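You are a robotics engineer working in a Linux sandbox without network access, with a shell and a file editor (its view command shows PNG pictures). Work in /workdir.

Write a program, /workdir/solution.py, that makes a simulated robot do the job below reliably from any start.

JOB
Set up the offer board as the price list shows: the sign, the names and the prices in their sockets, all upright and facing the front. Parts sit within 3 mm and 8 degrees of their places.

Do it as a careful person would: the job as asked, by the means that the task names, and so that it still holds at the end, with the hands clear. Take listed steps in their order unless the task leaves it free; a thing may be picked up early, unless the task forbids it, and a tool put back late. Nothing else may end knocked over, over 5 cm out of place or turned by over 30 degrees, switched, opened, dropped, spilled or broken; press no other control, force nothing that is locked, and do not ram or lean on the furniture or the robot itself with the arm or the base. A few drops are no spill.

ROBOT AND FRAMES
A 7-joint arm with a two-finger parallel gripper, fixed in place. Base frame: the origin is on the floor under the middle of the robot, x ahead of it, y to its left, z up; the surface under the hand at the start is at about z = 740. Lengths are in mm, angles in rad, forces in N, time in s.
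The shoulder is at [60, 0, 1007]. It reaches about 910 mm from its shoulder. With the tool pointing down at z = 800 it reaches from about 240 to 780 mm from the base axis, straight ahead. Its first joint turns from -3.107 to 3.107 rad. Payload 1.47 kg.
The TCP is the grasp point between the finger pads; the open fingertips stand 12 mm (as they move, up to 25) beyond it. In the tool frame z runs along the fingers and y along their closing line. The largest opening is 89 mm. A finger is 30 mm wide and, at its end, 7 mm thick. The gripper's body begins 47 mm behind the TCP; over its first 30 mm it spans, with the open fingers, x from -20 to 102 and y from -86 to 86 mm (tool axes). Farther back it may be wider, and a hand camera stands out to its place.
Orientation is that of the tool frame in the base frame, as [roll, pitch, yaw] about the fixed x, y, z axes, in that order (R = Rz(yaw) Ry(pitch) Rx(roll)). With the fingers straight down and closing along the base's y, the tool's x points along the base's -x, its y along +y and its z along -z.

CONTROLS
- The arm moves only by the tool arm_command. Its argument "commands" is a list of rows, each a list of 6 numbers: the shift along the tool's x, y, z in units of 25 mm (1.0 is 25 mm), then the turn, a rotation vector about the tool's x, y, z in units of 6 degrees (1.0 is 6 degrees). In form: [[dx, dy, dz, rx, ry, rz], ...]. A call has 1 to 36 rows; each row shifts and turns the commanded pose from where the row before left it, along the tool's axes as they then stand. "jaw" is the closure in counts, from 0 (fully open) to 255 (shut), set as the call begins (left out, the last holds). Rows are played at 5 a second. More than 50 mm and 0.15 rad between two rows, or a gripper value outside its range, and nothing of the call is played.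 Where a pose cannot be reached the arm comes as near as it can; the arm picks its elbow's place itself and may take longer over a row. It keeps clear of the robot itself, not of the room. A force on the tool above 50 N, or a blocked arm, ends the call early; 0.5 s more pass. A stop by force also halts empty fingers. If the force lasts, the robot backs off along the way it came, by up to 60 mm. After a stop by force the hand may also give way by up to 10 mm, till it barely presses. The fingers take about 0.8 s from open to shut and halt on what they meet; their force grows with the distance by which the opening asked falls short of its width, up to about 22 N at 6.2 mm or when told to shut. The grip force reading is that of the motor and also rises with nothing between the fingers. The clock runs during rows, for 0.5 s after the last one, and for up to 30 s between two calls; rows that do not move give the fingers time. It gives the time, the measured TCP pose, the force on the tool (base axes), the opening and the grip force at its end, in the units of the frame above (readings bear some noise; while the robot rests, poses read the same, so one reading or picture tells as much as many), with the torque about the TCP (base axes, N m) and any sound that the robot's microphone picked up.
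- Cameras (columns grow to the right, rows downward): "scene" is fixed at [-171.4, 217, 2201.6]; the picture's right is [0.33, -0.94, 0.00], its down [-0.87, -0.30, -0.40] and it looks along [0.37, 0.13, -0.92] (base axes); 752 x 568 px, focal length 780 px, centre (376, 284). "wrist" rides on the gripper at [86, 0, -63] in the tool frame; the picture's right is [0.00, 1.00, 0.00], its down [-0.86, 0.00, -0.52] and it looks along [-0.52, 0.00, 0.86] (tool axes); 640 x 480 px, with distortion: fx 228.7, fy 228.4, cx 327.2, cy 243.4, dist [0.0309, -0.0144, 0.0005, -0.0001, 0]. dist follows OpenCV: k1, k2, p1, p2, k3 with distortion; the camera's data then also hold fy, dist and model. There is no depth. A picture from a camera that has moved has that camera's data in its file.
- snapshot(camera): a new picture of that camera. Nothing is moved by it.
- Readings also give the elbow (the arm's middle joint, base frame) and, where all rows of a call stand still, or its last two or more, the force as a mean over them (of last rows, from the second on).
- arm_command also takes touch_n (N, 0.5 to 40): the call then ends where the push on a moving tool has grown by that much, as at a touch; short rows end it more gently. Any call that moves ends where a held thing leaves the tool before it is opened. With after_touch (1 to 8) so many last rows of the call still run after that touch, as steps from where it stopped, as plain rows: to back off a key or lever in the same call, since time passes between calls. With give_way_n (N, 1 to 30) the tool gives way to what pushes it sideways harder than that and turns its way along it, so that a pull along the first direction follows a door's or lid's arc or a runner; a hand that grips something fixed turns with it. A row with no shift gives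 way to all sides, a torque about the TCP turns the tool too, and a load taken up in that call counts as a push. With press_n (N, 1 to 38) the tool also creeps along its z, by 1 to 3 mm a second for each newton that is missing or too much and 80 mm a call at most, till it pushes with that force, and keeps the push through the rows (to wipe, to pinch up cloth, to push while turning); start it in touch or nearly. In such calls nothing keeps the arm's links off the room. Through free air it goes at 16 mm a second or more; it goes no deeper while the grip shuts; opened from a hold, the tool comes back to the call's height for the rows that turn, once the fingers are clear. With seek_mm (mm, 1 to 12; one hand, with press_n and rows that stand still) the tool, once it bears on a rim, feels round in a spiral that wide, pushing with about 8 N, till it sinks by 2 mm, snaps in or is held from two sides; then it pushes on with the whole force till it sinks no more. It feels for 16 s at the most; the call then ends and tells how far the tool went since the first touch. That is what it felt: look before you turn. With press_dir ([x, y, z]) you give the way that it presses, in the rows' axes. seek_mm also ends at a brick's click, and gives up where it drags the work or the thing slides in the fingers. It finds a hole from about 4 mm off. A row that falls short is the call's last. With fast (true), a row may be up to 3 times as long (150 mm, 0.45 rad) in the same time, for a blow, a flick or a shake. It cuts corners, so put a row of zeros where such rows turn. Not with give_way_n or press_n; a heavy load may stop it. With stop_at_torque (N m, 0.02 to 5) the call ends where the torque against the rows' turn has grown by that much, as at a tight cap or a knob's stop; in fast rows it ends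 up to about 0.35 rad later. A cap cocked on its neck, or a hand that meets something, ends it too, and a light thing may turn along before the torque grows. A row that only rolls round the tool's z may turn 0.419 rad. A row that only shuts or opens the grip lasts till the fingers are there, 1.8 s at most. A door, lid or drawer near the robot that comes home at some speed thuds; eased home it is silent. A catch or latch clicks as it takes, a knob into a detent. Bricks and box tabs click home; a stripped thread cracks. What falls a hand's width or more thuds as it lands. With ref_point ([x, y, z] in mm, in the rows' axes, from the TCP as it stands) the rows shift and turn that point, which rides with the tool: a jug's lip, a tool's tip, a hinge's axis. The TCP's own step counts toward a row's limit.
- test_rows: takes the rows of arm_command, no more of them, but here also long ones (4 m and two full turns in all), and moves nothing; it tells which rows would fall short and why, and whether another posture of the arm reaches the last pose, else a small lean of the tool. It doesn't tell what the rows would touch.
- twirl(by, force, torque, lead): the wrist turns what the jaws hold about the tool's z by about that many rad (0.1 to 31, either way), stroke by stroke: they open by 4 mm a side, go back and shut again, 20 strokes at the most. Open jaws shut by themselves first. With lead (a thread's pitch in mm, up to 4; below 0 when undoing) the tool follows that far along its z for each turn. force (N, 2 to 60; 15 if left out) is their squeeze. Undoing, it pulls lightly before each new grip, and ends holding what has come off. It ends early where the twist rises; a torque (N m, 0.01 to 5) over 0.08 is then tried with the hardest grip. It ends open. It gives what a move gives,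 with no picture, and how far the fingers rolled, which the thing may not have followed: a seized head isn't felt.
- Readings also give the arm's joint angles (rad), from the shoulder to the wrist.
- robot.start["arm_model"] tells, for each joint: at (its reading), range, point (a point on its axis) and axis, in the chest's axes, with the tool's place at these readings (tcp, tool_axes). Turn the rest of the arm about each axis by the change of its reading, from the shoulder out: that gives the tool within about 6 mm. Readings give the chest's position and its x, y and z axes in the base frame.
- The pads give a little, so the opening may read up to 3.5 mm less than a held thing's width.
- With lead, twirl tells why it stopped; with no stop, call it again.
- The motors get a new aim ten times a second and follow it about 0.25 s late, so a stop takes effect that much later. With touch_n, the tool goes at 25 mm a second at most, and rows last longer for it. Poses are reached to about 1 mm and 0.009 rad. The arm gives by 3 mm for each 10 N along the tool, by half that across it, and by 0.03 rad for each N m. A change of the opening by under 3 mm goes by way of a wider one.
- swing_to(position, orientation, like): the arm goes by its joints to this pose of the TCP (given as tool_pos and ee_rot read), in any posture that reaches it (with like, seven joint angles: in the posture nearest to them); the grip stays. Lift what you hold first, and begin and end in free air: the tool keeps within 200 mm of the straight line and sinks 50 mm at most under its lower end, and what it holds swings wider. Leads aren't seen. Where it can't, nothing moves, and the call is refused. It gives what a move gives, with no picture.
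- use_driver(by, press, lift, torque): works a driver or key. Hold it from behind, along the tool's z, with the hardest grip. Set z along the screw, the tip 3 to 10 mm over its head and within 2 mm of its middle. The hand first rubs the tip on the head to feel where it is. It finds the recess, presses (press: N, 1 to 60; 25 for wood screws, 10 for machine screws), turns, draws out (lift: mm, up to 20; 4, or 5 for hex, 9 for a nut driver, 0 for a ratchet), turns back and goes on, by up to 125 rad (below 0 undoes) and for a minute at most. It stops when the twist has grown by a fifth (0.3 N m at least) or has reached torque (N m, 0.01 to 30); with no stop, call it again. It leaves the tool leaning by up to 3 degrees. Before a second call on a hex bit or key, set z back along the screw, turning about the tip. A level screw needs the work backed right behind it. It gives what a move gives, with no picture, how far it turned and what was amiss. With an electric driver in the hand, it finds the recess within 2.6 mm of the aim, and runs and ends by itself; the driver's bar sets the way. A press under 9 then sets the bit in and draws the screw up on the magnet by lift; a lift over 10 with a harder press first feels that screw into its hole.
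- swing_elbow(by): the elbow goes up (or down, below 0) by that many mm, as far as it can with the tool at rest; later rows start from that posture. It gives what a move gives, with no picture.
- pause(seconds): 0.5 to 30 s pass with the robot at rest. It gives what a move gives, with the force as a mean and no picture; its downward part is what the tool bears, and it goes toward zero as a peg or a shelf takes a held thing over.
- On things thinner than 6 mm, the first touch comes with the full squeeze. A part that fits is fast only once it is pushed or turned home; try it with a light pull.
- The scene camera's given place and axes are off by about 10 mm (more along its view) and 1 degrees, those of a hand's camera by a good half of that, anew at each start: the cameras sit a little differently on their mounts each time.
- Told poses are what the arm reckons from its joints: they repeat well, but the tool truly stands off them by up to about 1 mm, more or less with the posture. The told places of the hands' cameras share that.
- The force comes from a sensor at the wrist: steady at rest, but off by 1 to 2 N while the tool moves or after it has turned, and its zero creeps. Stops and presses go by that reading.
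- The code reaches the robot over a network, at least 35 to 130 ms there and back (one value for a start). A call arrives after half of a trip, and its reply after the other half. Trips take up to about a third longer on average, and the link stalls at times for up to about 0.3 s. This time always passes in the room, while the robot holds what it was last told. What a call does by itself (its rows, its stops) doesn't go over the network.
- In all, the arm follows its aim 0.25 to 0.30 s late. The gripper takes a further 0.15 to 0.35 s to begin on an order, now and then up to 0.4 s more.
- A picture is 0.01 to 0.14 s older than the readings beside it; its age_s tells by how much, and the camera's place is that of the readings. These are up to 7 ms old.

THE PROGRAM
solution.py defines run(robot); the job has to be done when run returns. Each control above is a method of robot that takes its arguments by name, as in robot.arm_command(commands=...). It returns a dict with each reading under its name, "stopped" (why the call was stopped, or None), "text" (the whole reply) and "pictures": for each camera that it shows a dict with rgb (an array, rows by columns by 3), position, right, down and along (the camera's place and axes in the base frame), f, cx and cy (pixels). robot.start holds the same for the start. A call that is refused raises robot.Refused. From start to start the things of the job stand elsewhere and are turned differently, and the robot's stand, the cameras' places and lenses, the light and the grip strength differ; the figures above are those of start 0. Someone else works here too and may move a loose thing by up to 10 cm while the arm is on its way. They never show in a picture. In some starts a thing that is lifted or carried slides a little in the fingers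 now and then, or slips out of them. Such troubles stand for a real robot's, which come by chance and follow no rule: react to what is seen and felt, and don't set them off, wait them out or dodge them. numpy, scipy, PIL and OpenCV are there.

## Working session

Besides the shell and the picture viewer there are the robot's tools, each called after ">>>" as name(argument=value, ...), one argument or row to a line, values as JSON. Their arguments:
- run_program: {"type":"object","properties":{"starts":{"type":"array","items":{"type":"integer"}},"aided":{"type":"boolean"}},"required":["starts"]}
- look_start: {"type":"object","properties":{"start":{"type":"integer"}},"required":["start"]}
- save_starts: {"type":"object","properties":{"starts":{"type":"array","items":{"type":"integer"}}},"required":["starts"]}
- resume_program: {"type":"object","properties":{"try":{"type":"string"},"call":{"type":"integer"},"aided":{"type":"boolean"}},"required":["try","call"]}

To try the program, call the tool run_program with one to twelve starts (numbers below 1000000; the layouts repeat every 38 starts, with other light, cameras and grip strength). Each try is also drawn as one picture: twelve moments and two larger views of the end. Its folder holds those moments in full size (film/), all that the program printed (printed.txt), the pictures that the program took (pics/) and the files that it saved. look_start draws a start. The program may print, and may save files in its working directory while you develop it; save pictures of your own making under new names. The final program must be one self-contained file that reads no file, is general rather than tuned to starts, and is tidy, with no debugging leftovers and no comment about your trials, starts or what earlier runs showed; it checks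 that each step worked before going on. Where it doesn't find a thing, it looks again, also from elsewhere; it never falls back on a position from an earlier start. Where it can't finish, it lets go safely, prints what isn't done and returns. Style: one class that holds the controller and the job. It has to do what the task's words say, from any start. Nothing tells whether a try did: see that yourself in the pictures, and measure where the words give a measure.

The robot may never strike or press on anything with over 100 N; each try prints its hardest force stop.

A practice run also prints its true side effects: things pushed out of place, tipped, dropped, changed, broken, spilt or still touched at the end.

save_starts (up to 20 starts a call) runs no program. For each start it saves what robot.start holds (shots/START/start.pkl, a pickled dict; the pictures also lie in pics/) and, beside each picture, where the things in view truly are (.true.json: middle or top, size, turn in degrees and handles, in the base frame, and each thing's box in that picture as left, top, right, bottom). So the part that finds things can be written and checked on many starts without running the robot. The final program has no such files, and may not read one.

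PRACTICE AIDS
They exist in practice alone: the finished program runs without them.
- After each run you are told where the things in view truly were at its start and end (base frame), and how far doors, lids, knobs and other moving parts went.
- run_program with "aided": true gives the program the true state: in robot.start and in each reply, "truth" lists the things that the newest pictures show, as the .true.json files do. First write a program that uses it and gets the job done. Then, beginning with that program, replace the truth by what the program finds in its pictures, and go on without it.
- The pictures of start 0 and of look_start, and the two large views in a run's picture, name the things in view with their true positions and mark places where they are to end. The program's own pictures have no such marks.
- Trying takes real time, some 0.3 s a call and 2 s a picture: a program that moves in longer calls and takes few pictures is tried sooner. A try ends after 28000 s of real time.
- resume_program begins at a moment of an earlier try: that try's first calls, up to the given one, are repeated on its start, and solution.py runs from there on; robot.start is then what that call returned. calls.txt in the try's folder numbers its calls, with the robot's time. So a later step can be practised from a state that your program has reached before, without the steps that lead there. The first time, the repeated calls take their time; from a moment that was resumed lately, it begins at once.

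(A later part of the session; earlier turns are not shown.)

```bash
cd /workdir && cat src/00_head.py; head -c 1500 src/02_glyphs.py; echo; cat vu.py mont.py
```

```text
"""Sets up the offer board as the price list shows.

The hand camera is calibrated on the board, reads the list and finds the parts. Each part is then
stood upright if need be, carried to its socket, lined up by sight and set in by touch.
Lengths are in mm. A pose is a 4 x 4 matrix; a thing's own frame has its front towards -y.
"""
import base64
import contextlib
import functools
import itertools
from types import SimpleNamespace as Record

import cv2
import numpy as np
from scipy.optimize import least_squares
from scipy.spatial.transform import Rotation

TABLE_Z = 740.0
SHOULDER = np.array([60.0, 0, 1007])
MAST = np.array([-105.0, 110])
CAMERA = np.array([86.0, 0, -63])
OPEN = 88.8
SKEWS = ([(0, 0)], [(0, 12), (0, -12), (15, 0), (-15, 0), (0, 24), (0, -24), (28, 0), (-28, 0)], [(40, 0), (-40, 0)])
WRIST_REACH = 715.0
STRETCHED, FOLDED, TWISTED = 0.55, 2.8, 1.5
TRAY_FLOOR, TRAY_RIM = 4.0, 12.0
HALF = {"digit": np.array([13.0, 9, 18]), "name": np.array([44.0, 9, 18]), "sign": np.array([80.0, 7, 28])}
NAMES = ("SOY SAUCE", "OYSTER SAUCE", "SUGAR", "VINEGAR")
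LABELS = {"digit": tuple("0123456789"), "name": NAMES, "sign": ("SPECIAL OFFER",)}

# The board: its steps as (front, back, height), and its sockets as (kind, x, y, rim height, depth),
# row by row from the lowest step, the sign's last.
BOARD_HALF_WIDTH = 130.0
STEPS = ((-101, -43, 15.7), (-43, 15, 47.8), (15, 73, 79.9), (73, 101, 116.0))
SOCKETS = tuple((kind, x, front + 20, top, 7.0) for front, _, top in STEPS[:3]
                for kind, x in (("name", -74), ("digit", 12), ("digit", 64), ("digit", 104))
                ) + (("sign", 0, 87, 116.0, 10.0),)
PEGS = tuple((38, front + 13, top + 3.5) for front, _, top in STEPS[:3])
PLAY, CHAMFER = 0.6, 1.8
SEATED = 3.0
PROBES = 1.7 * np.array([(0, 0), (1, 0), (-1, 0), (0, 1), (0, -1), (1, 1), (-1, -1), (1, -1), (-1, 1)])
ROUNDING = 0.3

# The price list leans back on its stand. Its fields as (x, y, half width, half height), from the middle of its foot.
SHEET_LEAN, SHEET_HALF_WIDTH, SHEET_HEIGHT = 30.0, 210.0, 300.0
FIELDS = tuple((x, y, half, 26.0) for y in (76.6, 132.8, 188.6)
               for x, half in ((-95.3, 83.0), (26.4, 22.5), (98.4, 22.5), (153.4, 22.5)))
TRAYS = {"grey": (125.0, 105.0), "green": (100.0, 140.0)}
BASKET = (148.0, 215.0, 85.0)

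X, Y, Z = np.eye(3)
UPRIGHT, FLAT, ON_END = np.eye(3), np.array([X, -Z, Y]), np.array([Z, Y, -X])
RESTS = (UPRIGHT, ON_END, ON_END.T, FLAT.T, FLAT)
FLIPS = tuple(np.diag(signs) for signs in ((1.0, 1, 1, 1), (1.0, -1, -1, 1), (-1.0, 1, -1, 1), (-1.0, -1, 1, 1)))

# Where the lettering stands on a face or a field of the list: its greatest width and height and how far above
# the middle, then the same and the strength of a bar (the underline, or the Chinese name).
LAYOUTS = {("digit", "top"): (20, 11.8, 1.9, (13, 2, -6.7, 1.0)), ("digit", "front"): (22, 23.5, 4, None),
           ("name", "top"): (75.1, 11.45, 0, None), ("name", "front"): (74.8, 9.75, -3.45, (27, 12.5, 9.4, 0.6)),
           ("sign", "front"): (138.5, 25.5, 6, None),
           ("digit", "list"): (40, 40.5, 0, None), ("name", "list"): (143.5, 24, 0, None)}
PRINTED = 18.0
CORNERS = np.array(list(itertools.product((-1.0, 1.0), repeat=3)))

# The lettering as bitmaps: rows, columns and the packed bits.
GLYPHS = {
    "0": (24, 16, "2fz>TANW7~d_H_Wcpms4_#gNm_#gNm_#gNm_#gNmcpi8jd_F#WKl~r~5AXxP"),
    "1": (24, 16, "1Hcc!Kfr&$f579w1Hc2o1Hc2o1Hc2|1Hc2o1Hc2o1Hc2o1HcF1FaH1k|Nnpf"),
    "2": (24, 16, "2jCz0Km33Gd_H&|03QG!06qXd0Db`c0r&&(2jCBY9{@f8egJ*||NQ^||NlS!"),
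    "3": (24, 16, "2jCz0Km33Gd_HhK03HB706qYG1NZ~@1N;E|06qX803UE4_#ga!fBrxGANU8r"),
    "4": (24, 18, "02}}hfCu0M_yPU^e}F&W9{2~I1IK~k;COgE9uEhHgW=))|NsC0|Nr^;`~V&R2Y>;<0B`"),
    "5": (24, 16, "Km33EfBb*=cmQ|+cmVhS|KR`l|NQ^{cs>9h03QG!03QG!_#XUzfBb*=AMgjj"),
    "6": (24, 16, "1K<z%AN)W3K0JH~cmQ|+_yGU-|NQ^{{(kr$_#gNmcprEld>%eNKl~s35AXxP"),
    "7": (24, 16, "fBgUc|Nnpg0Db^I06YME0C)iS0Pq3u1K<PT2fzow2fz=24}cGV4}cE<4*&)L"),
    "8": (24, 16, "2jCz0Km2}vd_H&{cpi8jd_F(?Km0%ZKm2??cpms4_#gNm_#b>efBrxGANU90"),
    "9": (24, 16, "2jCz0Klp$Ad_MRd_#XHl_#gNm_&<DqfB!%K5B~rk03HAyI6i!QfBZlAAMgjj"),
    "SOY SAUCE": (14, 111, "AAo!e4gmZCfM6hg2mJqo{v135{s)1;;r}1~|BwDWa1Z<sgTcrCKlgw<967)o06zzVo(ymg0B{^XfH(kt4+l5^;1"
        "7V{IDP<p0PY+Q@BzRN;lOZw0Dl9FI3M5x{|EPg;P3!Hhd6LQzz6;T{{g_@00$5F;D3M)00I63fxrL<Kk>ll02~2>-VOtR3?6v%!_N;m2"
        "mc@Z2LK=a;N$-f{(tBEAMg$UKl6dZ{15p5<M0oF2ml{|00ZC$z<+="),
    "OYSTER SAUCE": (14, 144, "4}bsxzyJUMH~<fT0000E01O}DgOC6JAM^hJKfrJp7(d7UfAPbg`2IhG|A2qMcsLk;=lpPZ_Z|Q|909|?cmVh"
        "~Jn+W=a5#P*02mwr!N7O`_&6Nk2LRwWeh&Z`909|?egOD59pDFm;5a-7;20m{|A0S${5T!p2mIhTJOTI^AA|n@58?he9pDG};5ZlncsL"
        "vZ{{R8w{x}`r2LNz*7yvvt90A7w0O$WaJm3cac<>kqJUko&!
"""measures typed-in end truth (board, then sign soy 7 9 5 oyster 5 8 0 sugar 3 6 0 as x y z yaw) against the sockets"""
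import sys,numpy as np
ORDER=['sign','soy','7','9','5','oyster','5','8','0','sugar','3','6','0']
W=['sugar','3','6','0','oyster','5','8','0','soy','7','9','5','sign']
S=[(x,-81+58*k,767+32*k) for k in range(3) for x in (-74,12,64,104)]+[(0,87,874)]
for line in open(sys.argv[1]):
    start,b,*parts=line.strip().split(';'); bx,by,yaw=map(float,b.split()); a=np.radians(yaw)
    P=np.array([p.split() for p in parts],float); assert len(P)==13; worst=[0,0]
    for w,(x,y,z) in zip(W,S):
        p=np.array([bx+x*np.cos(a)-y*np.sin(a),by+x*np.sin(a)+y*np.cos(a),z])
        q=min((q for n,q in zip(ORDER,P) if n==w),key=lambda q:np.linalg.norm(q[:3]-p))
        worst=np.maximum(worst,[np.linalg.norm(q[:3]-p),abs((q[3]-yaw+180)%360-180)])
    print(start,'ok' if worst[0]<3 and worst[1]<8 else 'BAD',worst.round(1))
import sys,glob,cv2,numpy as np
ims=[]
for r in sorted(glob.glob('runs/%s_start*'%sys.argv[1])):
    f=sorted(glob.glob(r+'/pics/*_wrist.png'),key=lambda f:int(f.split('/')[-1].split('_')[0]))[-1]
    im=cv2.imread(f)[0:400,70:570].copy(); cv2.putText(im,r.split('start')[1],(5,25),0,.8,(0,255,0),2); ims.append(im)
while len(ims)%4: ims.append(np.zeros_like(ims[0]))
cv2.imwrite('tmp/m.png',np.vstack([np.hstack(ims[i:i+4]) for i in range(0,len(ims),4)]))
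```

>>> run_program(
  starts=[243732,860527,300963,840868,579546,101100,111801,674371,697926,766487],
)

```text
start 243732: the program ran to its end; ended at 630 s after 354 calls; force stops 0; side effects: none; picture: runs/040_start243732/film.png
truly, at the start (base frame, mm): offer board middle [414.0, 400.0, 798.0], turned -45.0 degrees; offer sign middle [264.0, 646.0, 772.0], turned -45.0 degrees; soy sauce name block middle [245.0, 561.0, 762.0], turned 66.0 degrees; number seven block middle [416.0, 138.0, 758.0], turned 18.0 degrees; number nine block middle [275.0, 241.0, 758.0], turned 101.0 degrees; number five block middle [382.0, 220.0, 758.0], turned 97.0 degrees; oyster sauce name block middle [190.0, 337.0, 758.0], turned -47.0 degrees; number five block middle [811.0, 73.0, 758.0], turned -56.0 degrees; number eight block middle [693.0, 459.0, 758.0], turned -178.0 degrees; number zero block middle [350.0, 175.0, 758.0], turned 150.0 degrees; sugar name block middle [349.0, 662.0, 758.0], turned -23.0 degrees; number three block middle [607.0, 422.0, 758.0], turned -156.0 degrees; number six block middle [501.0, 268.0, 758.0], turned 53.0 degrees; number zero block middle [702.0, -38.0, 758.0], turned 78.0 degrees; number two block middle [530.0, 127.0, 762.0], turned -64.0 degrees; number tray middle [597.0, 153.0, 746.0], turned -44.0 degrees
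truly, at the end (base frame, mm): offer board middle [414.0, 400.0, 798.0], turned -45.0 degrees; offer sign middle [476.0, 461.0, 874.0], turned -45.0 degrees; soy sauce name block middle [386.0, 477.0, 831.0], turned -45.0 degrees; number seven block middle [447.0, 416.0, 831.0], turned -45.0 degrees; number nine block middle [484.0, 379.0, 831.0], turned -45.0 degrees; number five block middle [406.0, 375.0, 799.0], turned -45.0 degrees; oyster sauce name block middle [346.0, 435.0, 799.0], turned -45.0 degrees; number five block middle [511.0, 351.0, 831.0], turned -45.0 degrees; number eight block middle [443.0, 338.0, 799.0], turned -45.0 degrees; number zero block middle [430.0, 269.0, 767.0], turned -45.0 degrees; sugar name block middle [304.0, 395.0, 767.0], turned -45.0 degrees; number three block middle [365.0, 334.0, 767.0], turned -45.0 degrees; number six block middle [401.0, 297.0, 767.0], turned -45.0 degrees; number zero block middle [471.0, 309.0, 799.0], turned -45.0 degrees; name tray middle [187.0, 569.0, 746.0], turned -45.0 degrees; vinegar name block middle [129.0, 553.0, 762.0], turned -51.0 degrees
The offer board is set up.

start 860527: the program ran to its end; ended at 568 s after 310 calls; force stops 0; side effects: none; picture: runs/040_start860527/film.png
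truly, at the start (base frame, mm): offer board middle [369.0, 402.0, 798.0], turned 47.0 degrees; offer sign middle [171.0, 617.0, 772.0], turned -47.0 degrees; soy sauce name block middle [232.0, 690.0, 758.0], turned -50.0 degrees; number seven block middle [419.0, 26.0, 758.0], turned 153.0 degrees; number nine block middle [570.0, 109.0, 762.0], turned -176.0 degrees; number five block middle [605.0, -22.0, 758.0], turned -67.0 degrees; oyster sauce name block middle [228.0, 251.0, 758.0], turned -97.0 degrees; number five block middle [292.0, 225.0, 758.0], turned 41.0 degrees; number eight block middle [490.0, 275.0, 762.0], turned 10.0 degrees; number zero block middle [634.0, 424.0, 758.0], turned 125.0 degrees; sugar name block middle [463.0, 615.0, 758.0], turned 134.0 degrees; number three block middle [379.0, 228.0, 758.0], turned -140.0 degrees; number six block middle [520.0, 347.0, 758.0], turned 96.0 degrees; number zero block middle [701.0, 18.0, 758.0], turned -27.0 degrees; number two block middle [445.0, 127.0, 762.0], turned -65.0 degrees; number one block middle [534.0, 131.0, 762.0], turned -45.0 degrees
truly, at the end (base frame, mm): offer board middle [369.0, 402.0, 798.0], turned 47.0 degrees; offer sign middle [306.0, 462.0, 874.0], turned 47.0 degrees; soy sauce name block middle [293.0, 372.0, 831.0], turned 47.0 degrees; number seven block middle [351.0, 434.0, 831.0], turned 47.0 degrees; number nine block middle [387.0, 472.0, 831.0], turned 47.0 degrees; number five block middle [414.0, 501.0, 831.0], turned 47.0 degrees; oyster sauce name block middle [335.0, 332.0, 799.0], turned 47.0 degrees; number five block middle [394.0, 394.0, 799.0], turned 47.0 degrees; number eight block middle [429.0, 433.0, 799.0], turned 47.0 degrees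; number zero block middle [499.0, 422.0, 767.0], turned 47.0 degrees; sugar name block middle [377.0, 292.0, 767.0], turned 47.0 degrees; number three block middle [436.0, 355.0, 767.0], turned 47.0 degrees; number six block middle [471.0, 393.0, 767.0], turned 47.0 degrees; number zero block middle [456.0, 462.0, 799.0], turned 47.0 degrees; number one block middle [534.0, 131.0, 762.0], turned -45.0 degrees; number tray middle [513.0, 152.0, 746.0], turned -45.0 degrees
The offer board is set up.

start 300963: the program ran to its end; ended at 517 s after 299 calls; force stops 0; side effects: none; picture: runs/040_start300963/film.png
truly, at the start (base frame, mm): offer board middle [414.0, 400.0, 798.0], turned -45.0 degrees; offer sign middle [220.0, 619.0, 772.0], turned 103.0 degrees; soy sauce name block middle [226.0, 348.0, 758.0], turned -106.0 degrees; number seven block middle [446.0, 567.0, 758.0], turned 63.0 degrees; number nine block middle [322.0, 210.0, 758.0], turned 159.0 degrees; number five block middle [594.0, 16.0, 762.0], turned -41.0 degrees; oyster sauce name block middle [69.0, 432.0, 758.0], turned -72.0 degrees; number five block middle [237.0, 270.0, 758.0], turned -47.0 degrees; number eight block middle [603.0, 360.0, 758.0], turned 137.0 degrees; number zero block middle [479.0, 38.0, 758.0], turned -87.0 degrees; sugar name block middle [313.0, 696.0, 758.0], turned 126.0 degrees; number three block middle [292.0, 253.0, 758.0], turned 8.0 degrees; number six block middle [342.0, 287.0, 758.0], turned -29.0 degrees; number zero block middle [393.0, 145.0, 758.0], turned 9.0 degrees; vinegar name block middle [129.0, 553.0, 762.0], turned -51.0 degrees; name tray middle [187.0, 569.0, 746.0], turned -45.0 degrees
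truly, at the end (base frame, mm): offer board middle [414.0, 400.0, 798.0], turned -45.0 degrees; offer sign middle [475.0, 461.0, 874.0], turned -45.0 degrees; soy sauce name block middle [386.0, 476.0, 831.0], turned -45.0 degrees; number seven block middle [447.0, 416.0, 831.0], turned -45.0 degrees; number nine block middle [484.0, 379.0, 831.0], turned -44.0 degrees; number five block middle [512.0, 351.0, 831.0], turned -45.0 degrees; oyster sauce name block middle [345.0, 436.0, 799.0], turned -45.0 degrees; number five block middle [406.0, 375.0, 799.0], turned -45.0 degrees; number eight block middle [443.0, 338.0, 799.0], turned -45.0 degrees; number zero block middle [471.0, 310.0, 799.0], turned -45.0 degrees; sugar name block middle [304.0, 395.0, 767.0], turned -45.0 degrees; number three block middle [365.0, 334.0, 767.0], turned -45.0 degrees; number six block middle [401.0, 297.0, 767.0], turned -45.0 degrees; number zero block middle [430.0, 269.0, 767.0], turned -45.0 degrees; vinegar name block middle [129.0, 553.0, 762.0], turned -51.0 degrees; name tray middle [187.0, 569.0, 746.0], turned -45.0 degrees
The offer board is set up.

start 840868: the program ran to its end; ended at 2795 s after 1667 calls; force stops 0; side effects: none; picture: runs/040_start840868/film.png
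truly, at the start (base frame, mm): offer board middle [585.0, 8.0, 798.0], turned -179.0 degrees; offer sign middle [541.0, 324.0, 772.0], turned -88.0 degrees; soy sauce name block middle [462.0, 262.0, 762.0], turned 11.0 degrees; number seven block middle [401.0, 73.0, 758.0], turned -10.0 degrees; number nine block middle [272.0, -359.0, 758.0], turned -92.0 degrees; number five block middle [367.0, -178.0, 762.0], turned 137.0 degrees; oyster sauce name block middle [328.0, 288.0, 762.0], turned -84.0 degrees; number five block middle [300.0, -75.0, 758.0], turned -112.0 degrees; number eight block middle [644.0, -194.0, 758.0], turned 90.0 degrees; number zero block middle [377.0, -69.0, 758.0], turned -74.0 degrees; sugar name block middle [506.0, 373.0, 762.0], turned -92.0 degrees; number three block middle [269.0, -249.0, 758.0], turned 108.0 degrees; number six block middle [405.0, 120.0, 758.0], turned 70.0 degrees; number zero block middle [444.0, -344.0, 762.0], turned 159.0 degrees; number two block middle [355.0, -225.0, 762.0], turned -110.0 degrees; number one block middle [420.0, -285.0, 762.0], turned -90.0 degrees
truly, at the end (base frame, mm): offer board middle [585.0, 8.0, 798.0], turned -179.0 degrees; offer sign middle [586.0, -78.0, 874.0], turned -179.0 degrees; soy sauce name block middle [463.0, 262.0, 762.0], turned 11.0 degrees; number seven block middle [574.0, -27.0, 831.0], turned -179.0 degrees; number nine block middle [272.0, -359.0, 758.0], turned -92.0 degrees; number five block middle [572.0, 31.0, 799.0], turned -179.0 degrees; oyster sauce name block middle [328.0, 288.0, 762.0], turned -84.0 degrees; number five block middle [300.0, -75.0, 758.0], turned -112.0 degrees; number eight block middle [520.0, 30.0, 799.0], turned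 -179.0 degrees; number zero block middle [377.0, -69.0, 758.0], turned -74.0 degrees; sugar name block middle [507.0, 376.0, 762.0], turned -91.0 degrees; number three block middle [269.0, -249.0, 758.0], turned 108.0 degrees; number six block middle [519.0, 88.0, 767.0], turned -179.0 degrees; number zero block middle [478.0, 87.0, 767.0], turned -179.0 degrees; name tray middle [433.0, 321.0, 746.0], turned -88.0 degrees; vinegar name block middle [379.0, 349.0, 762.0], turned -94.0 degrees
'SUGAR': it was not found where the fingers can take it
'3': it was not found where the fingers can take it
'OYSTER SAUCE': it was not found where the fingers can take it
'0': it was not found where the fingers can take it
'SOY SAUCE': it was not found where the fingers can take it
'9': it was not found where the fingers can take it
'5': it was not found where the fingers can take it
'SUGAR': it was not found where the fingers can take it
'3': it was not found where the fingers can take it
'OYSTER SAUCE': it was not found where the fingers can take it
'0': it was not found where the fingers can take it
'SOY SAUCE': it was not found where the fingers can take it
'9': it was not found where the fingers can take it
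'5': it was not found where the fingers can take it
'SUGAR': it was not found where the fingers can take it
'3': it was not found where the fingers can take it
'OYSTER SAUCE': it was not found where the fingers can take it
'0': it was not found where the fingers can take it
'SOY SAUCE': it was not found where the fingers can take it
'9': it was not found where the fingers can take it
'5': it was not found where the fingers can take it
'SUGAR': it was not found where the fingers can take it
'3': it was not found where the fingers can take it
'OYSTER SAUCE': it was not found where the fingers can take it
'0': it was not found where the fingers can take it
'SOY SAUCE': it was not found where the fingers can take it
'9': it was not found where the fingers can take it
'5': it was not found where the fingers can take it
Not done: SUGAR, 3, OYSTER SAUCE, 0, SOY SAUCE, 9, 5

start 579546: the program ran to its end; ended at 579 s after 317 calls; force stops 0; side effects: none; picture: runs/040_start579546/film.png
truly, at the start (base frame, mm): offer board middle [418.0, 457.0, 798.0], turned -51.0 degrees; offer sign middle [264.0, 716.0, 772.0], turned -45.0 degrees; soy sauce name block middle [250.0, 607.0, 762.0], turned 16.0 degrees; number seven block middle [763.0, 155.0, 758.0], turned 33.0 degrees; number nine block middle [551.0, 288.0, 762.0], turned 36.0 degrees; number five block middle [636.0, 440.0, 758.0], turned -46.0 degrees; oyster sauce name block middle [374.0, 692.0, 758.0], turned 97.0 degrees; number five block middle [281.0, 295.0, 758.0], turned -77.0 degrees; number eight block middle [513.0, 301.0, 762.0], turned -138.0 degrees; number zero block middle [576.0, 256.0, 762.0], turned -60.0 degrees; sugar name block middle [32.0, 553.0, 758.0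], turned 153.0 degrees; number three block middle [471.0, 120.0, 758.0], turned 28.0 degrees; number six block middle [378.0, 249.0, 758.0], turned 121.0 degrees; number zero block middle [650.0, 268.0, 762.0], turned 32.0 degrees; vinegar name block middle [129.0, 624.0, 762.0], turned -51.0 degrees; name tray middle [187.0, 640.0, 746.0], turned -45.0 degrees
truly, at the end (base frame, mm): offer board middle [418.0, 457.0, 798.0], turned -51.0 degrees; offer sign middle [487.0, 511.0, 874.0], turned -51.0 degrees; soy sauce name block middle [399.0, 536.0, 831.0], turned -51.0 degrees; number seven block middle [453.0, 470.0, 831.0], turned -51.0 degrees; number nine block middle [486.0, 430.0, 831.0], turned -51.0 degrees; number five block middle [511.0, 398.0, 831.0], turned -51.0 degrees; oyster sauce name block middle [354.0, 499.0, 799.0], turned -51.0 degrees; number five block middle [409.0, 433.0, 799.0], turned -51.0 degrees; number eight block middle [441.0, 392.0, 799.0], turned -51.0 degrees; number zero block middle [421.0, 325.0, 767.0], turned -51.0 degrees; sugar name block middle [309.0, 464.0, 767.0], turned -51.0 degrees; number three block middle [363.0, 397.0, 767.0], turned -51.0 degrees; number six block middle [396.0, 356.0, 767.0], turned -51.0 degrees; number zero block middle [467.0, 362.0, 799.0], turned -51.0 degrees; name tray middle [187.0, 640.0, 746.0], turned -45.0 degrees; vinegar name block middle [129.0, 624.0, 762.0], turned -51.0 degrees
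The offer board is set up.

start 101100: the program ran to its end; ended at 533 s after 300 calls; force stops 0; side effects: none; picture: runs/040_start101100/film.png
truly, at the start (base frame, mm): offer board middle [481.0, 39.0, 798.0], turned -77.0 degrees; offer sign middle [530.0, 310.0, 772.0], turned -92.0 degrees; soy sauce name block middle [609.0, 278.0, 758.0], turned -110.0 degrees; number seven block middle [622.0, -217.0, 758.0], turned 155.0 degrees; number nine block middle [376.0, -351.0, 762.0], turned 162.0 degrees; number five block middle [281.0, -256.0, 758.0], turned 141.0 degrees; oyster sauce name block middle [315.0, 18.0, 758.0], turned 82.0 degrees; number five block middle [429.0, -175.0, 762.0], turned -54.0 degrees; number eight block middle [256.0, -206.0, 758.0], turned -37.0 degrees; number zero block middle [261.0, -71.0, 758.0], turned 127.0 degrees; sugar name block middle [605.0, 405.0, 758.0], turned -65.0 degrees; number three block middle [298.0, -114.0, 758.0], turned -53.0 degrees; number six block middle [465.0, -503.0, 758.0], turned 6.0 degrees; number zero block middle [417.0, -470.0, 758.0], turned -45.0 degrees; number two block middle [355.0, -225.0, 762.0], turned -110.0 degrees; number one block middle [420.0, -285.0, 762.0], turned -90.0 degrees
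truly, at the end (base frame, mm): offer board middle [481.0, 39.0, 798.0], turned -77.0 degrees; offer sign middle [565.0, 59.0, 874.0], turned -76.0 degrees; soy sauce name block middle [498.0, 120.0, 831.0], turned -76.0 degrees; number seven block middle [518.0, 35.0, 831.0], turned -77.0 degrees; number nine block middle [530.0, -15.0, 831.0], turned -77.0 degrees; number five block middle [539.0, -53.0, 831.0], turned -77.0 degrees; oyster sauce name block middle [441.0, 106.0, 799.0], turned -76.0 degrees; number five block middle [461.0, 23.0, 799.0], turned -77.0 degrees; number eight block middle [473.0, -28.0, 799.0], turned -76.0 degrees; number zero block middle [426.0, -81.0, 767.0], turned -77.0 degrees; sugar name block middle [385.0, 92.0, 767.0], turned -77.0 degrees; number three block middle [405.0, 9.0, 767.0], turned -77.0 degrees; number six block middle [417.0, -42.0, 767.0], turned -76.0 degrees; number zero block middle [482.0, -67.0, 799.0], turned -77.0 degrees; number two block middle [355.0, -225.0, 762.0], turned -110.0 degrees; number tray middle [420.0, -255.0, 746.0], turned -90.0 degrees
The offer board is set up.

start 111801: the program ran to its end; ended at 578 s after 319 calls; force stops 0; side effects: none; picture: runs/040_start111801/film.png
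truly, at the start (base frame, mm): offer board middle [272.0, 470.0, 798.0], turned -45.0 degrees; offer sign middle [113.0, 711.0, 772.0], turned -42.0 degrees; soy sauce name block middle [63.0, 611.0, 762.0], turned -39.0 degrees; number seven block middle [582.0, 111.0, 758.0], turned -111.0 degrees; number nine block middle [508.0, 616.0, 758.0], turned -140.0 degrees; number five block middle [426.0, 248.0, 762.0], turned 106.0 degrees; oyster sauce name block middle [108.0, 394.0, 758.0], turned 20.0 degrees; number five block middle [201.0, 343.0, 758.0], turned 174.0 degrees; number eight block middle [433.0, 658.0, 758.0], turned 148.0 degrees; number zero block middle [532.0, 464.0, 758.0], turned 63.0 degrees; sugar name block middle [231.0, 713.0, 758.0], turned 118.0 degrees; number three block middle [574.0, 421.0, 758.0], turned 120.0 degrees; number six block middle [609.0, 167.0, 758.0], turned -118.0 degrees; number zero block middle [468.0, 13.0, 758.0], turned -54.0 degrees; number two block middle [375.0, 198.0, 762.0], turned -65.0 degrees; number tray middle [442.0, 223.0, 746.0], turned -45.0 degrees
truly, at the end (base frame, mm): offer board middle [272.0, 470.0, 798.0], turned -45.0 degrees; offer sign middle [334.0, 532.0, 874.0], turned -45.0 degrees; soy sauce name block middle [245.0, 547.0, 831.0], turned -45.0 degrees; number seven block middle [306.0, 486.0, 831.0], turned -45.0 degrees; number nine block middle [342.0, 450.0, 831.0], turned -45.0 degrees; number five block middle [371.0, 421.0, 831.0], turned -45.0 degrees; oyster sauce name block middle [204.0, 506.0, 799.0], turned -45.0 degrees; number five block middle [265.0, 445.0, 799.0], turned -45.0 degrees; number eight block middle [301.0, 408.0, 799.0], turned -45.0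 degrees; number zero block middle [288.0, 340.0, 767.0], turned -45.0 degrees; sugar name block middle [162.0, 465.0, 767.0], turned -45.0 degrees; number three block middle [224.0, 405.0, 767.0], turned -45.0 degrees; number six block middle [259.0, 368.0, 767.0], turned -45.0 degrees; number zero block middle [330.0, 381.0, 799.0], turned -45.0 degrees; number two block middle [375.0, 198.0, 762.0], turned -65.0 degrees; number tray middle [442.0, 223.0, 746.0], turned -45.0 degrees
The offer board is set up.

start 674371: the program ran to its end; ended at 558 s after 307 calls; force stops 0; side effects: none; picture: runs/040_start674371/film.png
truly, at the start (base frame, mm): offer board middle [492.0, 421.0, 798.0], turned -132.0 degrees; offer sign middle [214.0, 665.0, 772.0], turned -43.0 degrees; soy sauce name block middle [271.0, 471.0, 758.0], turned 36.0 degrees; number seven block middle [509.0, 164.0, 762.0], turned -65.0 degrees; number nine block middle [374.0, 216.0, 758.0], turned 99.0 degrees; number five block middle [658.0, -89.0, 758.0], turned 88.0 degrees; oyster sauce name block middle [226.0, 259.0, 758.0], turned -20.0 degrees; number five block middle [633.0, 276.0, 758.0], turned 33.0 degrees; number eight block middle [726.0, -71.0, 758.0], turned -148.0 degrees; number zero block middle [298.0, 193.0, 758.0], turned 39.0 degrees; sugar name block middle [152.0, 361.0, 758.0], turned -139.0 degrees; number three block middle [430.0, 19.0, 758.0], turned -128.0 degrees; number six block middle [712.0, -16.0, 758.0], turned 49.0 degrees; number zero block middle [573.0, 308.0, 758.0], turned 131.0 degrees; number two block middle [481.0, 92.0, 762.0], turned -65.0 degrees; number one block middle [569.0, 95.0, 762.0], turned -45.0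 degrees
truly, at the end (base frame, mm): offer board middle [492.0, 421.0, 798.0], turned -132.0 degrees; offer sign middle [557.0, 364.0, 874.0], turned -132.0 degrees; soy sauce name block middle [568.0, 453.0, 831.0], turned -132.0 degrees; number seven block middle [510.0, 389.0, 831.0], turned -132.0 degrees; number nine block middle [476.0, 351.0, 831.0], turned -132.0 degrees; number five block middle [449.0, 320.0, 831.0], turned -132.0 degrees; oyster sauce name block middle [524.0, 491.0, 799.0], turned -132.0 degrees; number five block middle [467.0, 428.0, 799.0], turned -132.0 degrees; number eight block middle [433.0, 389.0, 799.0], turned -132.0 degrees; number zero block middle [363.0, 398.0, 767.0], turned -132.0 degrees; sugar name block middle [481.0, 531.0, 767.0], turned -132.0 degrees; number three block middle [424.0, 467.0, 767.0], turned -132.0 degrees; number six block middle [389.0, 427.0, 767.0], turned -132.0 degrees; number zero block middle [406.0, 358.0, 799.0], turned -132.0 degrees; name tray middle [141.0, 586.0, 746.0], turned -43.0 degrees; number two block middle [481.0, 92.0, 762.0], turned -65.0 degrees
The offer board is set up.

start 697926: the program ran to its end; ended at 808 s after 439 calls; force stops 0; side effects: none; picture: runs/040_start697926/film.png
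truly, at the start (base frame, mm): offer board middle [399.0, 574.0, 798.0], turned -134.0 degrees; offer sign middle [193.0, 787.0, 772.0], turned -45.0 degrees; soy sauce name block middle [120.0, 747.0, 762.0], turned 156.0 degrees; number seven block middle [358.0, 222.0, 758.0], turned 143.0 degrees; number nine block middle [480.0, 118.0, 758.0], turned -144.0 degrees; number five block middle [482.0, 384.0, 762.0], turned -6.0 degrees; oyster sauce name block middle [13.0, 661.0, 762.0], turned 144.0 degrees; number five block middle [524.0, 344.0, 762.0], turned 22.0 degrees; number eight block middle [698.0, 242.0, 758.0], turned 124.0 degrees; number zero block middle [269.0, 323.0, 758.0], turned -156.0 degrees; sugar name block middle [202.0, 508.0, 758.0], turned 134.0 degrees; number three block middle [344.0, 372.0, 758.0], turned 155.0 degrees; number six block middle [529.0, 485.0, 758.0], turned -27.0 degrees; number zero block middle [554.0, 296.0, 762.0], turned 137.0 degrees; number two block middle [445.0, 269.0, 762.0], turned -65.0 degrees; number one block middle [534.0, 272.0, 762.0], turned -45.0 degrees
truly, at the end (base frame, mm): offer board middle [399.0, 574.0, 798.0], turned -134.0 degrees; offer sign middle [462.0, 515.0, 874.0], turned -133.0 degrees; soy sauce name block middle [475.0, 603.0, 831.0], turned -134.0 degrees; number seven block middle [416.0, 541.0, 831.0], turned -133.0 degrees; number nine block middle [380.0, 503.0, 831.0], turned -134.0 degrees; number five block middle [374.0, 582.0, 799.0], turned -134.0 degrees; oyster sauce name block middle [433.0, 644.0, 799.0], turned -134.0 degrees; number five block middle [353.0, 474.0, 831.0], turned -134.0 degrees; number eight block middle [339.0, 544.0, 799.0],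 turned -134.0 degrees; number zero block middle [269.0, 554.0, 767.0], turned -134.0 degrees; sugar name block middle [391.0, 683.0, 767.0], turned -133.0 degrees; number three block middle [333.0, 622.0, 767.0], turned -134.0 degrees; number six block middle [296.0, 584.0, 767.0], turned -134.0 degrees; number zero block middle [311.0, 514.0, 799.0], turned -134.0 degrees; name tray middle [117.0, 711.0, 746.0], turned -45.0 degrees; vinegar name block middle [58.0, 694.0, 762.0], turned -51.0 degrees
'SUGAR': the part cannot be set in as it is held
'SPECIAL OFFER': the part does not go into its socket
The offer board is set up.

start 766487: the program ran to its end; ended at 742 s after 397 calls; force stops 0; side effects: none; picture: runs/040_start766487/film.png
truly, at the start (base frame, mm): offer board middle [472.0, 481.0, 798.0], turned 51.0 degrees; offer sign middle [264.0, 716.0, 772.0], turned -45.0 degrees; soy sauce name block middle [243.0, 393.0, 758.0], turned -156.0 degrees; number seven block middle [528.0, 249.0, 762.0], turned 22.0 degrees; number nine block middle [606.0, 11.0, 758.0], turned -11.0 degrees; number five block middle [255.0, 335.0, 758.0], turned -133.0 degrees; oyster sauce name block middle [147.0, 427.0, 758.0], turned -19.0 degrees; number five block middle [314.0, 333.0, 758.0], turned -114.0 degrees; number eight block middle [577.0, 304.0, 762.0], turned 1.0 degrees; number zero block middle [670.0, 35.0, 758.0], turned 69.0 degrees; sugar name block middle [376.0, 692.0, 758.0], turned -72.0 degrees; number three block middle [721.0, 432.0, 758.0], turned 56.0 degrees; number six block middle [390.0, 221.0, 758.0], turned 135.0 degrees; number zero block middle [492.0, 273.0, 762.0], turned 54.0 degrees; number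 two block middle [523.0, 193.0, 762.0], turned -65.0 degrees
truly, at the end (base frame, mm): offer board middle [472.0, 481.0, 798.0], turned 51.0 degrees; offer sign middle [404.0, 535.0, 874.0], turned 52.0 degrees; soy sauce name block middle [398.0, 446.0, 831.0], turned 52.0 degrees; number seven block middle [452.0, 513.0, 831.0], turned 52.0 degrees; number nine block middle [485.0, 553.0, 831.0], turned 51.0 degrees; number five block middle [509.0, 584.0, 831.0], turned 51.0 degrees; oyster sauce name block middle [443.0, 409.0, 799.0], turned 51.0 degrees; number five block middle [497.0, 476.0, 799.0], turned 51.0 degrees; number eight block middle [531.0, 517.0, 799.0], turned 51.0 degrees; number zero block middle [555.0, 548.0, 799.0], turned 51.0 degrees; sugar name block middle [488.0, 373.0, 767.0], turned 51.0 degrees; number three block middle [542.0, 440.0, 767.0], turned 51.0 degrees; number six block middle [575.0, 480.0, 767.0], turned 52.0 degrees; number zero block middle [601.0, 512.0, 767.0], turned 51.0 degrees; number two block middle [523.0, 193.0, 762.0], turned -65.0 degrees; number tray middle [590.0, 217.0, 746.0], turned -45.0 degrees
'SUGAR': the part cannot be set in as it is held
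The offer board is set up.
```

View /workdir/runs/040_start840868/film.png

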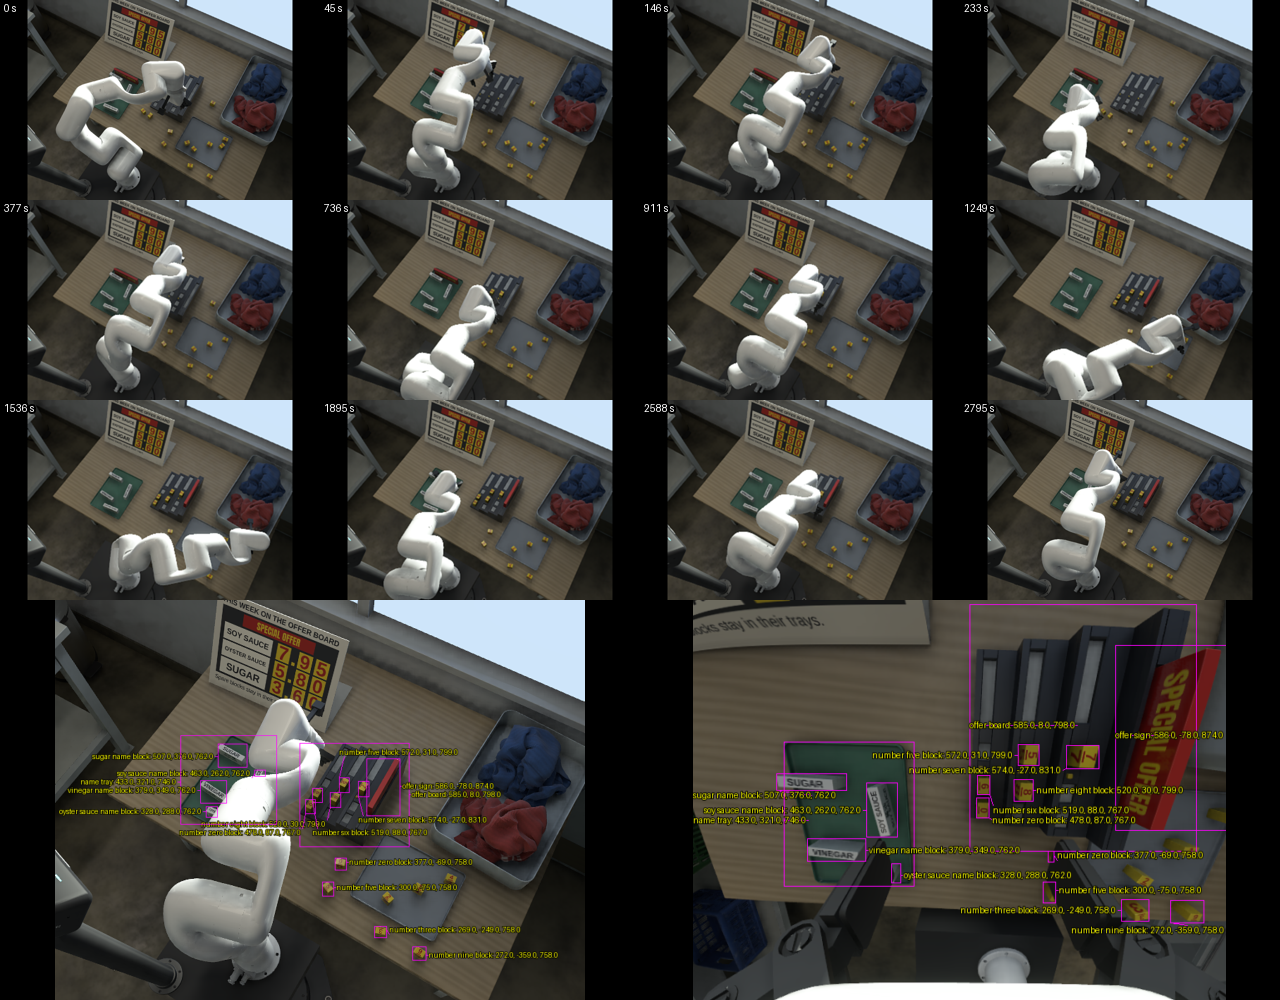

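```bash
cd /workdir; ls runs/040_start840868/pics | head -50; ls runs/040_start840868/pics | wc -l; cat t58.py; cat src/20_img.py
```

```text
000_scene.json
000_scene.png
000_wrist.json
000_wrist.png
003_wrist.json
003_wrist.png
006_wrist.json
006_wrist.png
009_wrist.json
009_wrist.png
011_wrist.json
011_wrist.png
013_wrist.json
013_wrist.png
018_wrist.json
018_wrist.png
022_wrist.json
022_wrist.png
025_wrist.json
025_wrist.png
029_wrist.json
029_wrist.png
033_wrist.json
033_wrist.png
037_wrist.json
037_wrist.png
040_wrist.json
040_wrist.png
044_wrist.json
044_wrist.png
047_wrist.json
047_wrist.png
051_wrist.json
051_wrist.png
055_wrist.json
055_wrist.png
058_wrist.json
058_wrist.png
062_wrist.json
062_wrist.png
066_wrist.json
066_wrist.png
070_wrist.json
070_wrist.png
076_wrist.json
076_wrist.png
080_wrist.json
080_wrist.png
083_wrist.json
083_wrist.png
1068
# calibration replayed from the pics/ of a final-build run
from off import *
ON=pose(CAMERA,Rotation.from_matrix(np.array([(0,1,0),(-.86,0,-.52),(-.52,0,.86)]).T).as_matrix())
def pics(run):
    V=[]
    for f in sorted(glob.glob(f'runs/{run}/pics/*_wrist.json'),key=lambda f:int(f.split('/')[-1].split('_')[0]))[1:]:
        p=json.load(open(f)); p['rgb']=cv2.imread(f[:-4]+'png')[...,::-1].copy()
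        v=make_view(p,np.eye(4),OPEN); v.tool=v.told@np.linalg.inv(ON); v.tag=f.split('/')[-1][:3]; V.append(v)
    return V
if __name__=='__main__':
    V=pics(sys.argv[1]); J=OfferBoardJob(types.SimpleNamespace(start=start(int(sys.argv[1].split('start')[1])%38))); J.verbose=1
    fb=J.fit_board
    def spy(*a):
        r=fb(*a); print('   fit',show(r[0]),round(r[1],2),r[2]); return r
    J.fit_board=spy; S=[]
    for k,v in enumerate(V[:15]):
        if k in (3,4): continue
        J.aim_view(v); print(v.tag,end=''); b=J.locate_board(v,None if k<3 else J.board)
        if b is not None: S.append((v,b)); J.board=b
        if k>=8 and any(J.calibrate(S[f:]) for f in range(len(S)-3)): break


# ---------------------------------------------------------------- pictures

def make_view(picture, tool, opening):
    """An undistorted picture with its camera and the hand's pose."""
    lens = np.array([[picture["f"], 0, picture["cx"]], [0, picture.get("fy", picture["f"]), picture["cy"]], [0, 0, 1]])
    size = picture["rgb"].shape[1::-1]
    columns, rows = cv2.initUndistortRectifyMap(lens, np.array(picture["dist"], float), None, lens, size, cv2.CV_32F)
    rgb = cv2.remap(picture["rgb"], columns, rows, cv2.INTER_CUBIC, borderMode=cv2.BORDER_REPLICATE)
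    framed = (columns > 2) & (columns < size[0] - 3) & (rows > 2) & (rows < size[1] - 3)
    axes = Rotation.from_matrix(np.array([picture["right"], picture["down"], picture["along"]]).T).as_matrix()
    told = pose(picture["position"], axes)
    return Record(rgb=rgb, lens=lens, framed=framed, valid=framed, told=told, pose=told, tool=tool, opening=opening)


def tints(rgb):
    """Brightness, redness and blueness, as logarithms."""
    logs = np.log(rgb.astype(np.float32) + 4)
    return np.stack([logs[..., 1], logs[..., 0] - logs[..., 1], logs[..., 2] - logs[..., 1]], -1)


def wood_tint(view, known=None):
    """The tint of the table's wood: of the brighter brown pixels, or of those that are like the known tint."""
    pixels = tints(cv2.blur(view.rgb, (3, 3))[::4, ::4]).reshape(-1, 3)
    light, red, blue = pixels.T
    if known is None:
        brown = pixels[(abs(red - 0.08) < 0.16) & (abs(blue + 0.22) < 0.18) & (red - blue > 0.08) & (light > 3.8)]
        return np.median(brown[brown[:, 0] >= np.median(brown[:, 0])], 0)
    alike = light[(np.hypot(red - known[1], blue - known[2]) < 0.06) & (abs(light - known[0]) < 0.5)]
    return np.r_[np.percentile(alike, 65), known[1:]] if len(alike) > 800 else known


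def colours(view, wood):
    """How far each pixel belongs to each of the colours of the job, from 0 to 1."""
    light, red, blue = np.moveaxis(tints(cv2.GaussianBlur(view.rgb, (0, 0), 0.7)) - np.float32(wood), 2, 0)
    lit = ramp(light + np.maximum(red, 0), -1.1, -0.8)
    grey = ramp(blue - red, 0.08, 0.18) * ramp(red, -0.36, -0.28) * ramp(blue, 0.5, 0.4) * ramp(light, -0.65, -0.45)
    maps = Record(light=light, grey=grey, white=grey * ramp(light, 0.15, 0.4),
                  yellow=ramp(-blue, 0.12, 0.4) * ramp(red, 0.5, 0.3) * lit,
                  red=ramp(red, 0.2, 0.45) * lit,
                  green=ramp(-red, 0.26, 0.36) * ramp(blue, 0.3, 0.18) * lit,
                  blue=ramp(blue, 0.4, 0.55),
                  wood=ramp(np.hypot(red, blue), 0.16, 0.09) * ramp(light, -0.65, -0.45))
    maps.glare = ramp(light + red, 0.35, 0.55) * ramp(blue - red, 0.1, 0.02)
    maps.digit = maps.sign = np.minimum(maps.yellow + maps.red + maps.glare, 1)
    maps.name, maps.bright = 0.4 * grey + 0.6 * maps.white, light + red
    return maps


def project(view, points):
    local = (points - view.pose[:3, 3]) @ view.pose[:3, :3]
    return local[..., :2] / np.maximum(local[..., 2:], 1e-3) * np.diag(view.lens)[:2] + view.lens[:2, 2]


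def on_level(view, pixels, z):
    """Where the rays through the pixels meet the height z."""
    rays = np.c_[(np.reshape(pixels, (-1, 2)) - view.lens[:2, 2]) / np.diag(view.lens)[:2], np.ones(np.size(pixels) // 2)]
    rays = rays @ view.pose[:3, :3].T
    return view.pose[:3, 3] + rays * ((z - view.pose[2, 3]) / np.minimum(rays[:, 2], -1e-3))[:, None]


def sample(image, pixels, method=cv2.INTER_LINEAR):
    """The image's values at a list or a table of pixels; 0 outside it."""
    if not pixels.size:
        return np.zeros(pixels.shape[:-1] + image.shape[2:], np.float32)
    table = np.clip(pixels, -1e4, 1e4).astype(np.float32).reshape(len(pixels), -1, 2)
    values = cv2.remap(np.asarray(image, np.float32), table, None, method)
    return values.reshape(pixels.shape[:-1] + image.shape[2:])


def in_sight(view, points):
    return sample(view.valid, project(view, points)) > 0.99


def cover(view, boxes, margin=0.0):
    """The mask of the pixels that the boxes fill."""
    mask = np.zeros(view.rgb.shape[:2], np.uint8)
    for frame, half in boxes:
        corners = apply(frame, CORNERS * (half + margin))
        depth = (corners - view.pose[:3, 3]) @ view.pose[:3, 2]
        if (depth > 5).all():
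            cv2.fillConvexPoly(mask, cv2.convexHull(np.clip(project(view, corners), -2e4, 2e4).round().astype(np.int32)), 1)
    return mask > 0


def sweep(layers, groups, score, middle, reach, spacing, yaws):
    """Slides and turns groups of points over maps of the table and returns the best (score, x, y, yaw).

    layers(points) gives the maps' values at a table of points. Each group is a list of points in the
    thing's frame; score gets, for each group, the mean of the values under its points.
    """
    pad = int(max(np.hypot(g[:, 0], g[:, 1]).max() for g in groups) / spacing) + 2
    count = 2 * int(reach / spacing) + 1
    steps = (np.arange(count + 2 * pad) - pad - count // 2) * spacing
    plane = np.stack(np.meshgrid(middle[0] + steps, middle[1] + steps, [middle[2]], indexing="ij"), -1)[:, :, 0]
    maps = {z: layers(plane + z * Z) for z in {z for g in groups for z in g[:, 2]}}
    best = (-np.inf, 0, 0, 0)
    for yaw in yaws:
        means = []
        for group in groups:
            cells = np.round(group @ turn(Z, yaw).T[:, :2] / spacing).astype(int) + pad
            total = np.zeros_like(maps[group[0, 2]][:count, :count])
            for (i, j), z in zip(cells, group[:, 2]):
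                total += maps[z][i:i + count, j:j + count]
            means.append(total / len(group))
        scores = score(*means)
        i, j = np.unravel_index(scores.argmax(), scores.shape)
        best = max(best, (scores[i, j], *plane[i + pad, j + pad, :2], yaw))
    return best


def outline(half_x, half_y, z, spacing):
    """Points round a level rectangle."""
    return np.array(
        [(x, side * half_y, z) for side in (-1, 1) for x in np.arange(-half_x + spacing / 2, half_x, spacing)] +
        [(side * half_x, y, z) for side in (-1, 1) for y in np.arange(-half_y + spacing / 2, half_y, spacing)], float)


def match_edges(view, image, edges, reach):
    """Looks across a model's edges for the picture's edges, up to reach pixels away.

    edges holds points, their edge's direction, the way outward and the sign of the change of brightness
    that way (0 for either). Gives for each point the offset in pixels, the contrast, and how the offset
    changes as the point moves.
    """
    pixels = project(view, edges.points)
    along = unit(project(view, edges.points + 0.1 * edges.along) - pixels)
    across = along[:, ::-1] * (-1, 1)
    across *= np.sign(np.sum(across * (project(view, edges.points + 0.1 * edges.outward) - pixels), 1))[:, None]
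    offsets = np.arange(-reach - 1, reach + 1.01, 0.25)
    line = pixels[:, None] + offsets[:, None] * across[:, None]
    profile = sum(sample(image, line + side * along[:, None], cv2.INTER_CUBIC) for side in (-1, 0, 1)) / 3
    change = profile[:, 6:] - profile[:, :-6]
    offsets = offsets[3:-3]
    strength = np.sqrt((change ** 2).mean(2)) * (change.mean(2) * edges.sign[:, None] >= 0)
    peaks = (strength[:, 1:-1] >= strength[:, :-2]) & (strength[:, 1:-1] > strength[:, 2:])
    ranking = strength[:, 1:-1] * peaks * (1 - 0.6 * (offsets[1:-1] / reach) ** 2)
    rows, index = np.arange(len(pixels)), ranking.argmax(1) + 1
    before, peak, after = (strength[rows, index + k] for k in (-1, 0, 1))
    offset = offsets[index] + 0.125 * np.clip((before - after) / (before - 2 * peak + after - 1e-9), -1, 1)
    contrast = peak / (profile[rows, index + 3].mean(1) + 0.03) * (ranking.max(1) > 0)
    slope = np.stack([np.sum((project(view, edges.points + 0.1 * axis) - pixels) * across, 1) for axis in (X, Y, Z)], 1) * 10
    return offset, contrast, slope


def edge_weights(offset, contrast, reach):
    return ramp(contrast, 0.06, 0.25) / (1 + (offset / max(0.5, reach / 2.5)) ** 2)


def edge_support(offset, contrast):
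    return ramp(contrast, 0.05, 0.14) * ramp(abs(offset), 1.2, 0.6)


def twist_slopes(slope, points, frame):
    """From slopes by a point's shift to slopes by a step of the frame that carries the points."""
    return np.c_[slope @ frame[:3, :3], np.cross(points - frame[:3, 3], slope) @ frame[:3, :3]]


def placed_edges(frame, points, along, outward, sign, keep):
    axes = frame[:3, :3].T
    return Record(points=apply(frame, points[keep]), along=along[keep] @ axes, outward=outward[keep] @ axes, sign=sign[keep])


def shade(view, channels=(0, 1, 2)):
    """The picture on a scale on which blurred edges keep their place."""
    return (view.rgb[..., list(channels)].astype(np.float32) / 255) ** 1.5


def fit_pose(start, views, images, edges_of, spread, reaches):
    """Fits a thing's pose to the edges in the views. spread tells how far it may be from start, along and
    about its own axes. Gives the pose, the mean support of its edges and their number."""
    frame, stiffness = start, np.diag((0.5 / np.asarray(spread, float)) ** 2)
    for reach in reaches:
        normal, gradient, supports = stiffness.copy(), stiffness @ step_between(frame, start), []
        for view, image in zip(views, images):
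            edges = edges_of(view, frame)
            offset, contrast, slope = match_edges(view, image, edges, reach)
            rows, weights = twist_slopes(slope, edges.points, frame), edge_weights(offset, contrast, reach)
            normal += rows.T @ (rows * weights[:, None])
            gradient += rows.T @ (offset * weights)
            supports.append(edge_support(offset, contrast))
        frame = nudged(frame, np.linalg.solve(normal, gradient))
    supports = np.concatenate(supports)
    return frame, supports.sum() / max(len(supports), 1), len(supports)
```

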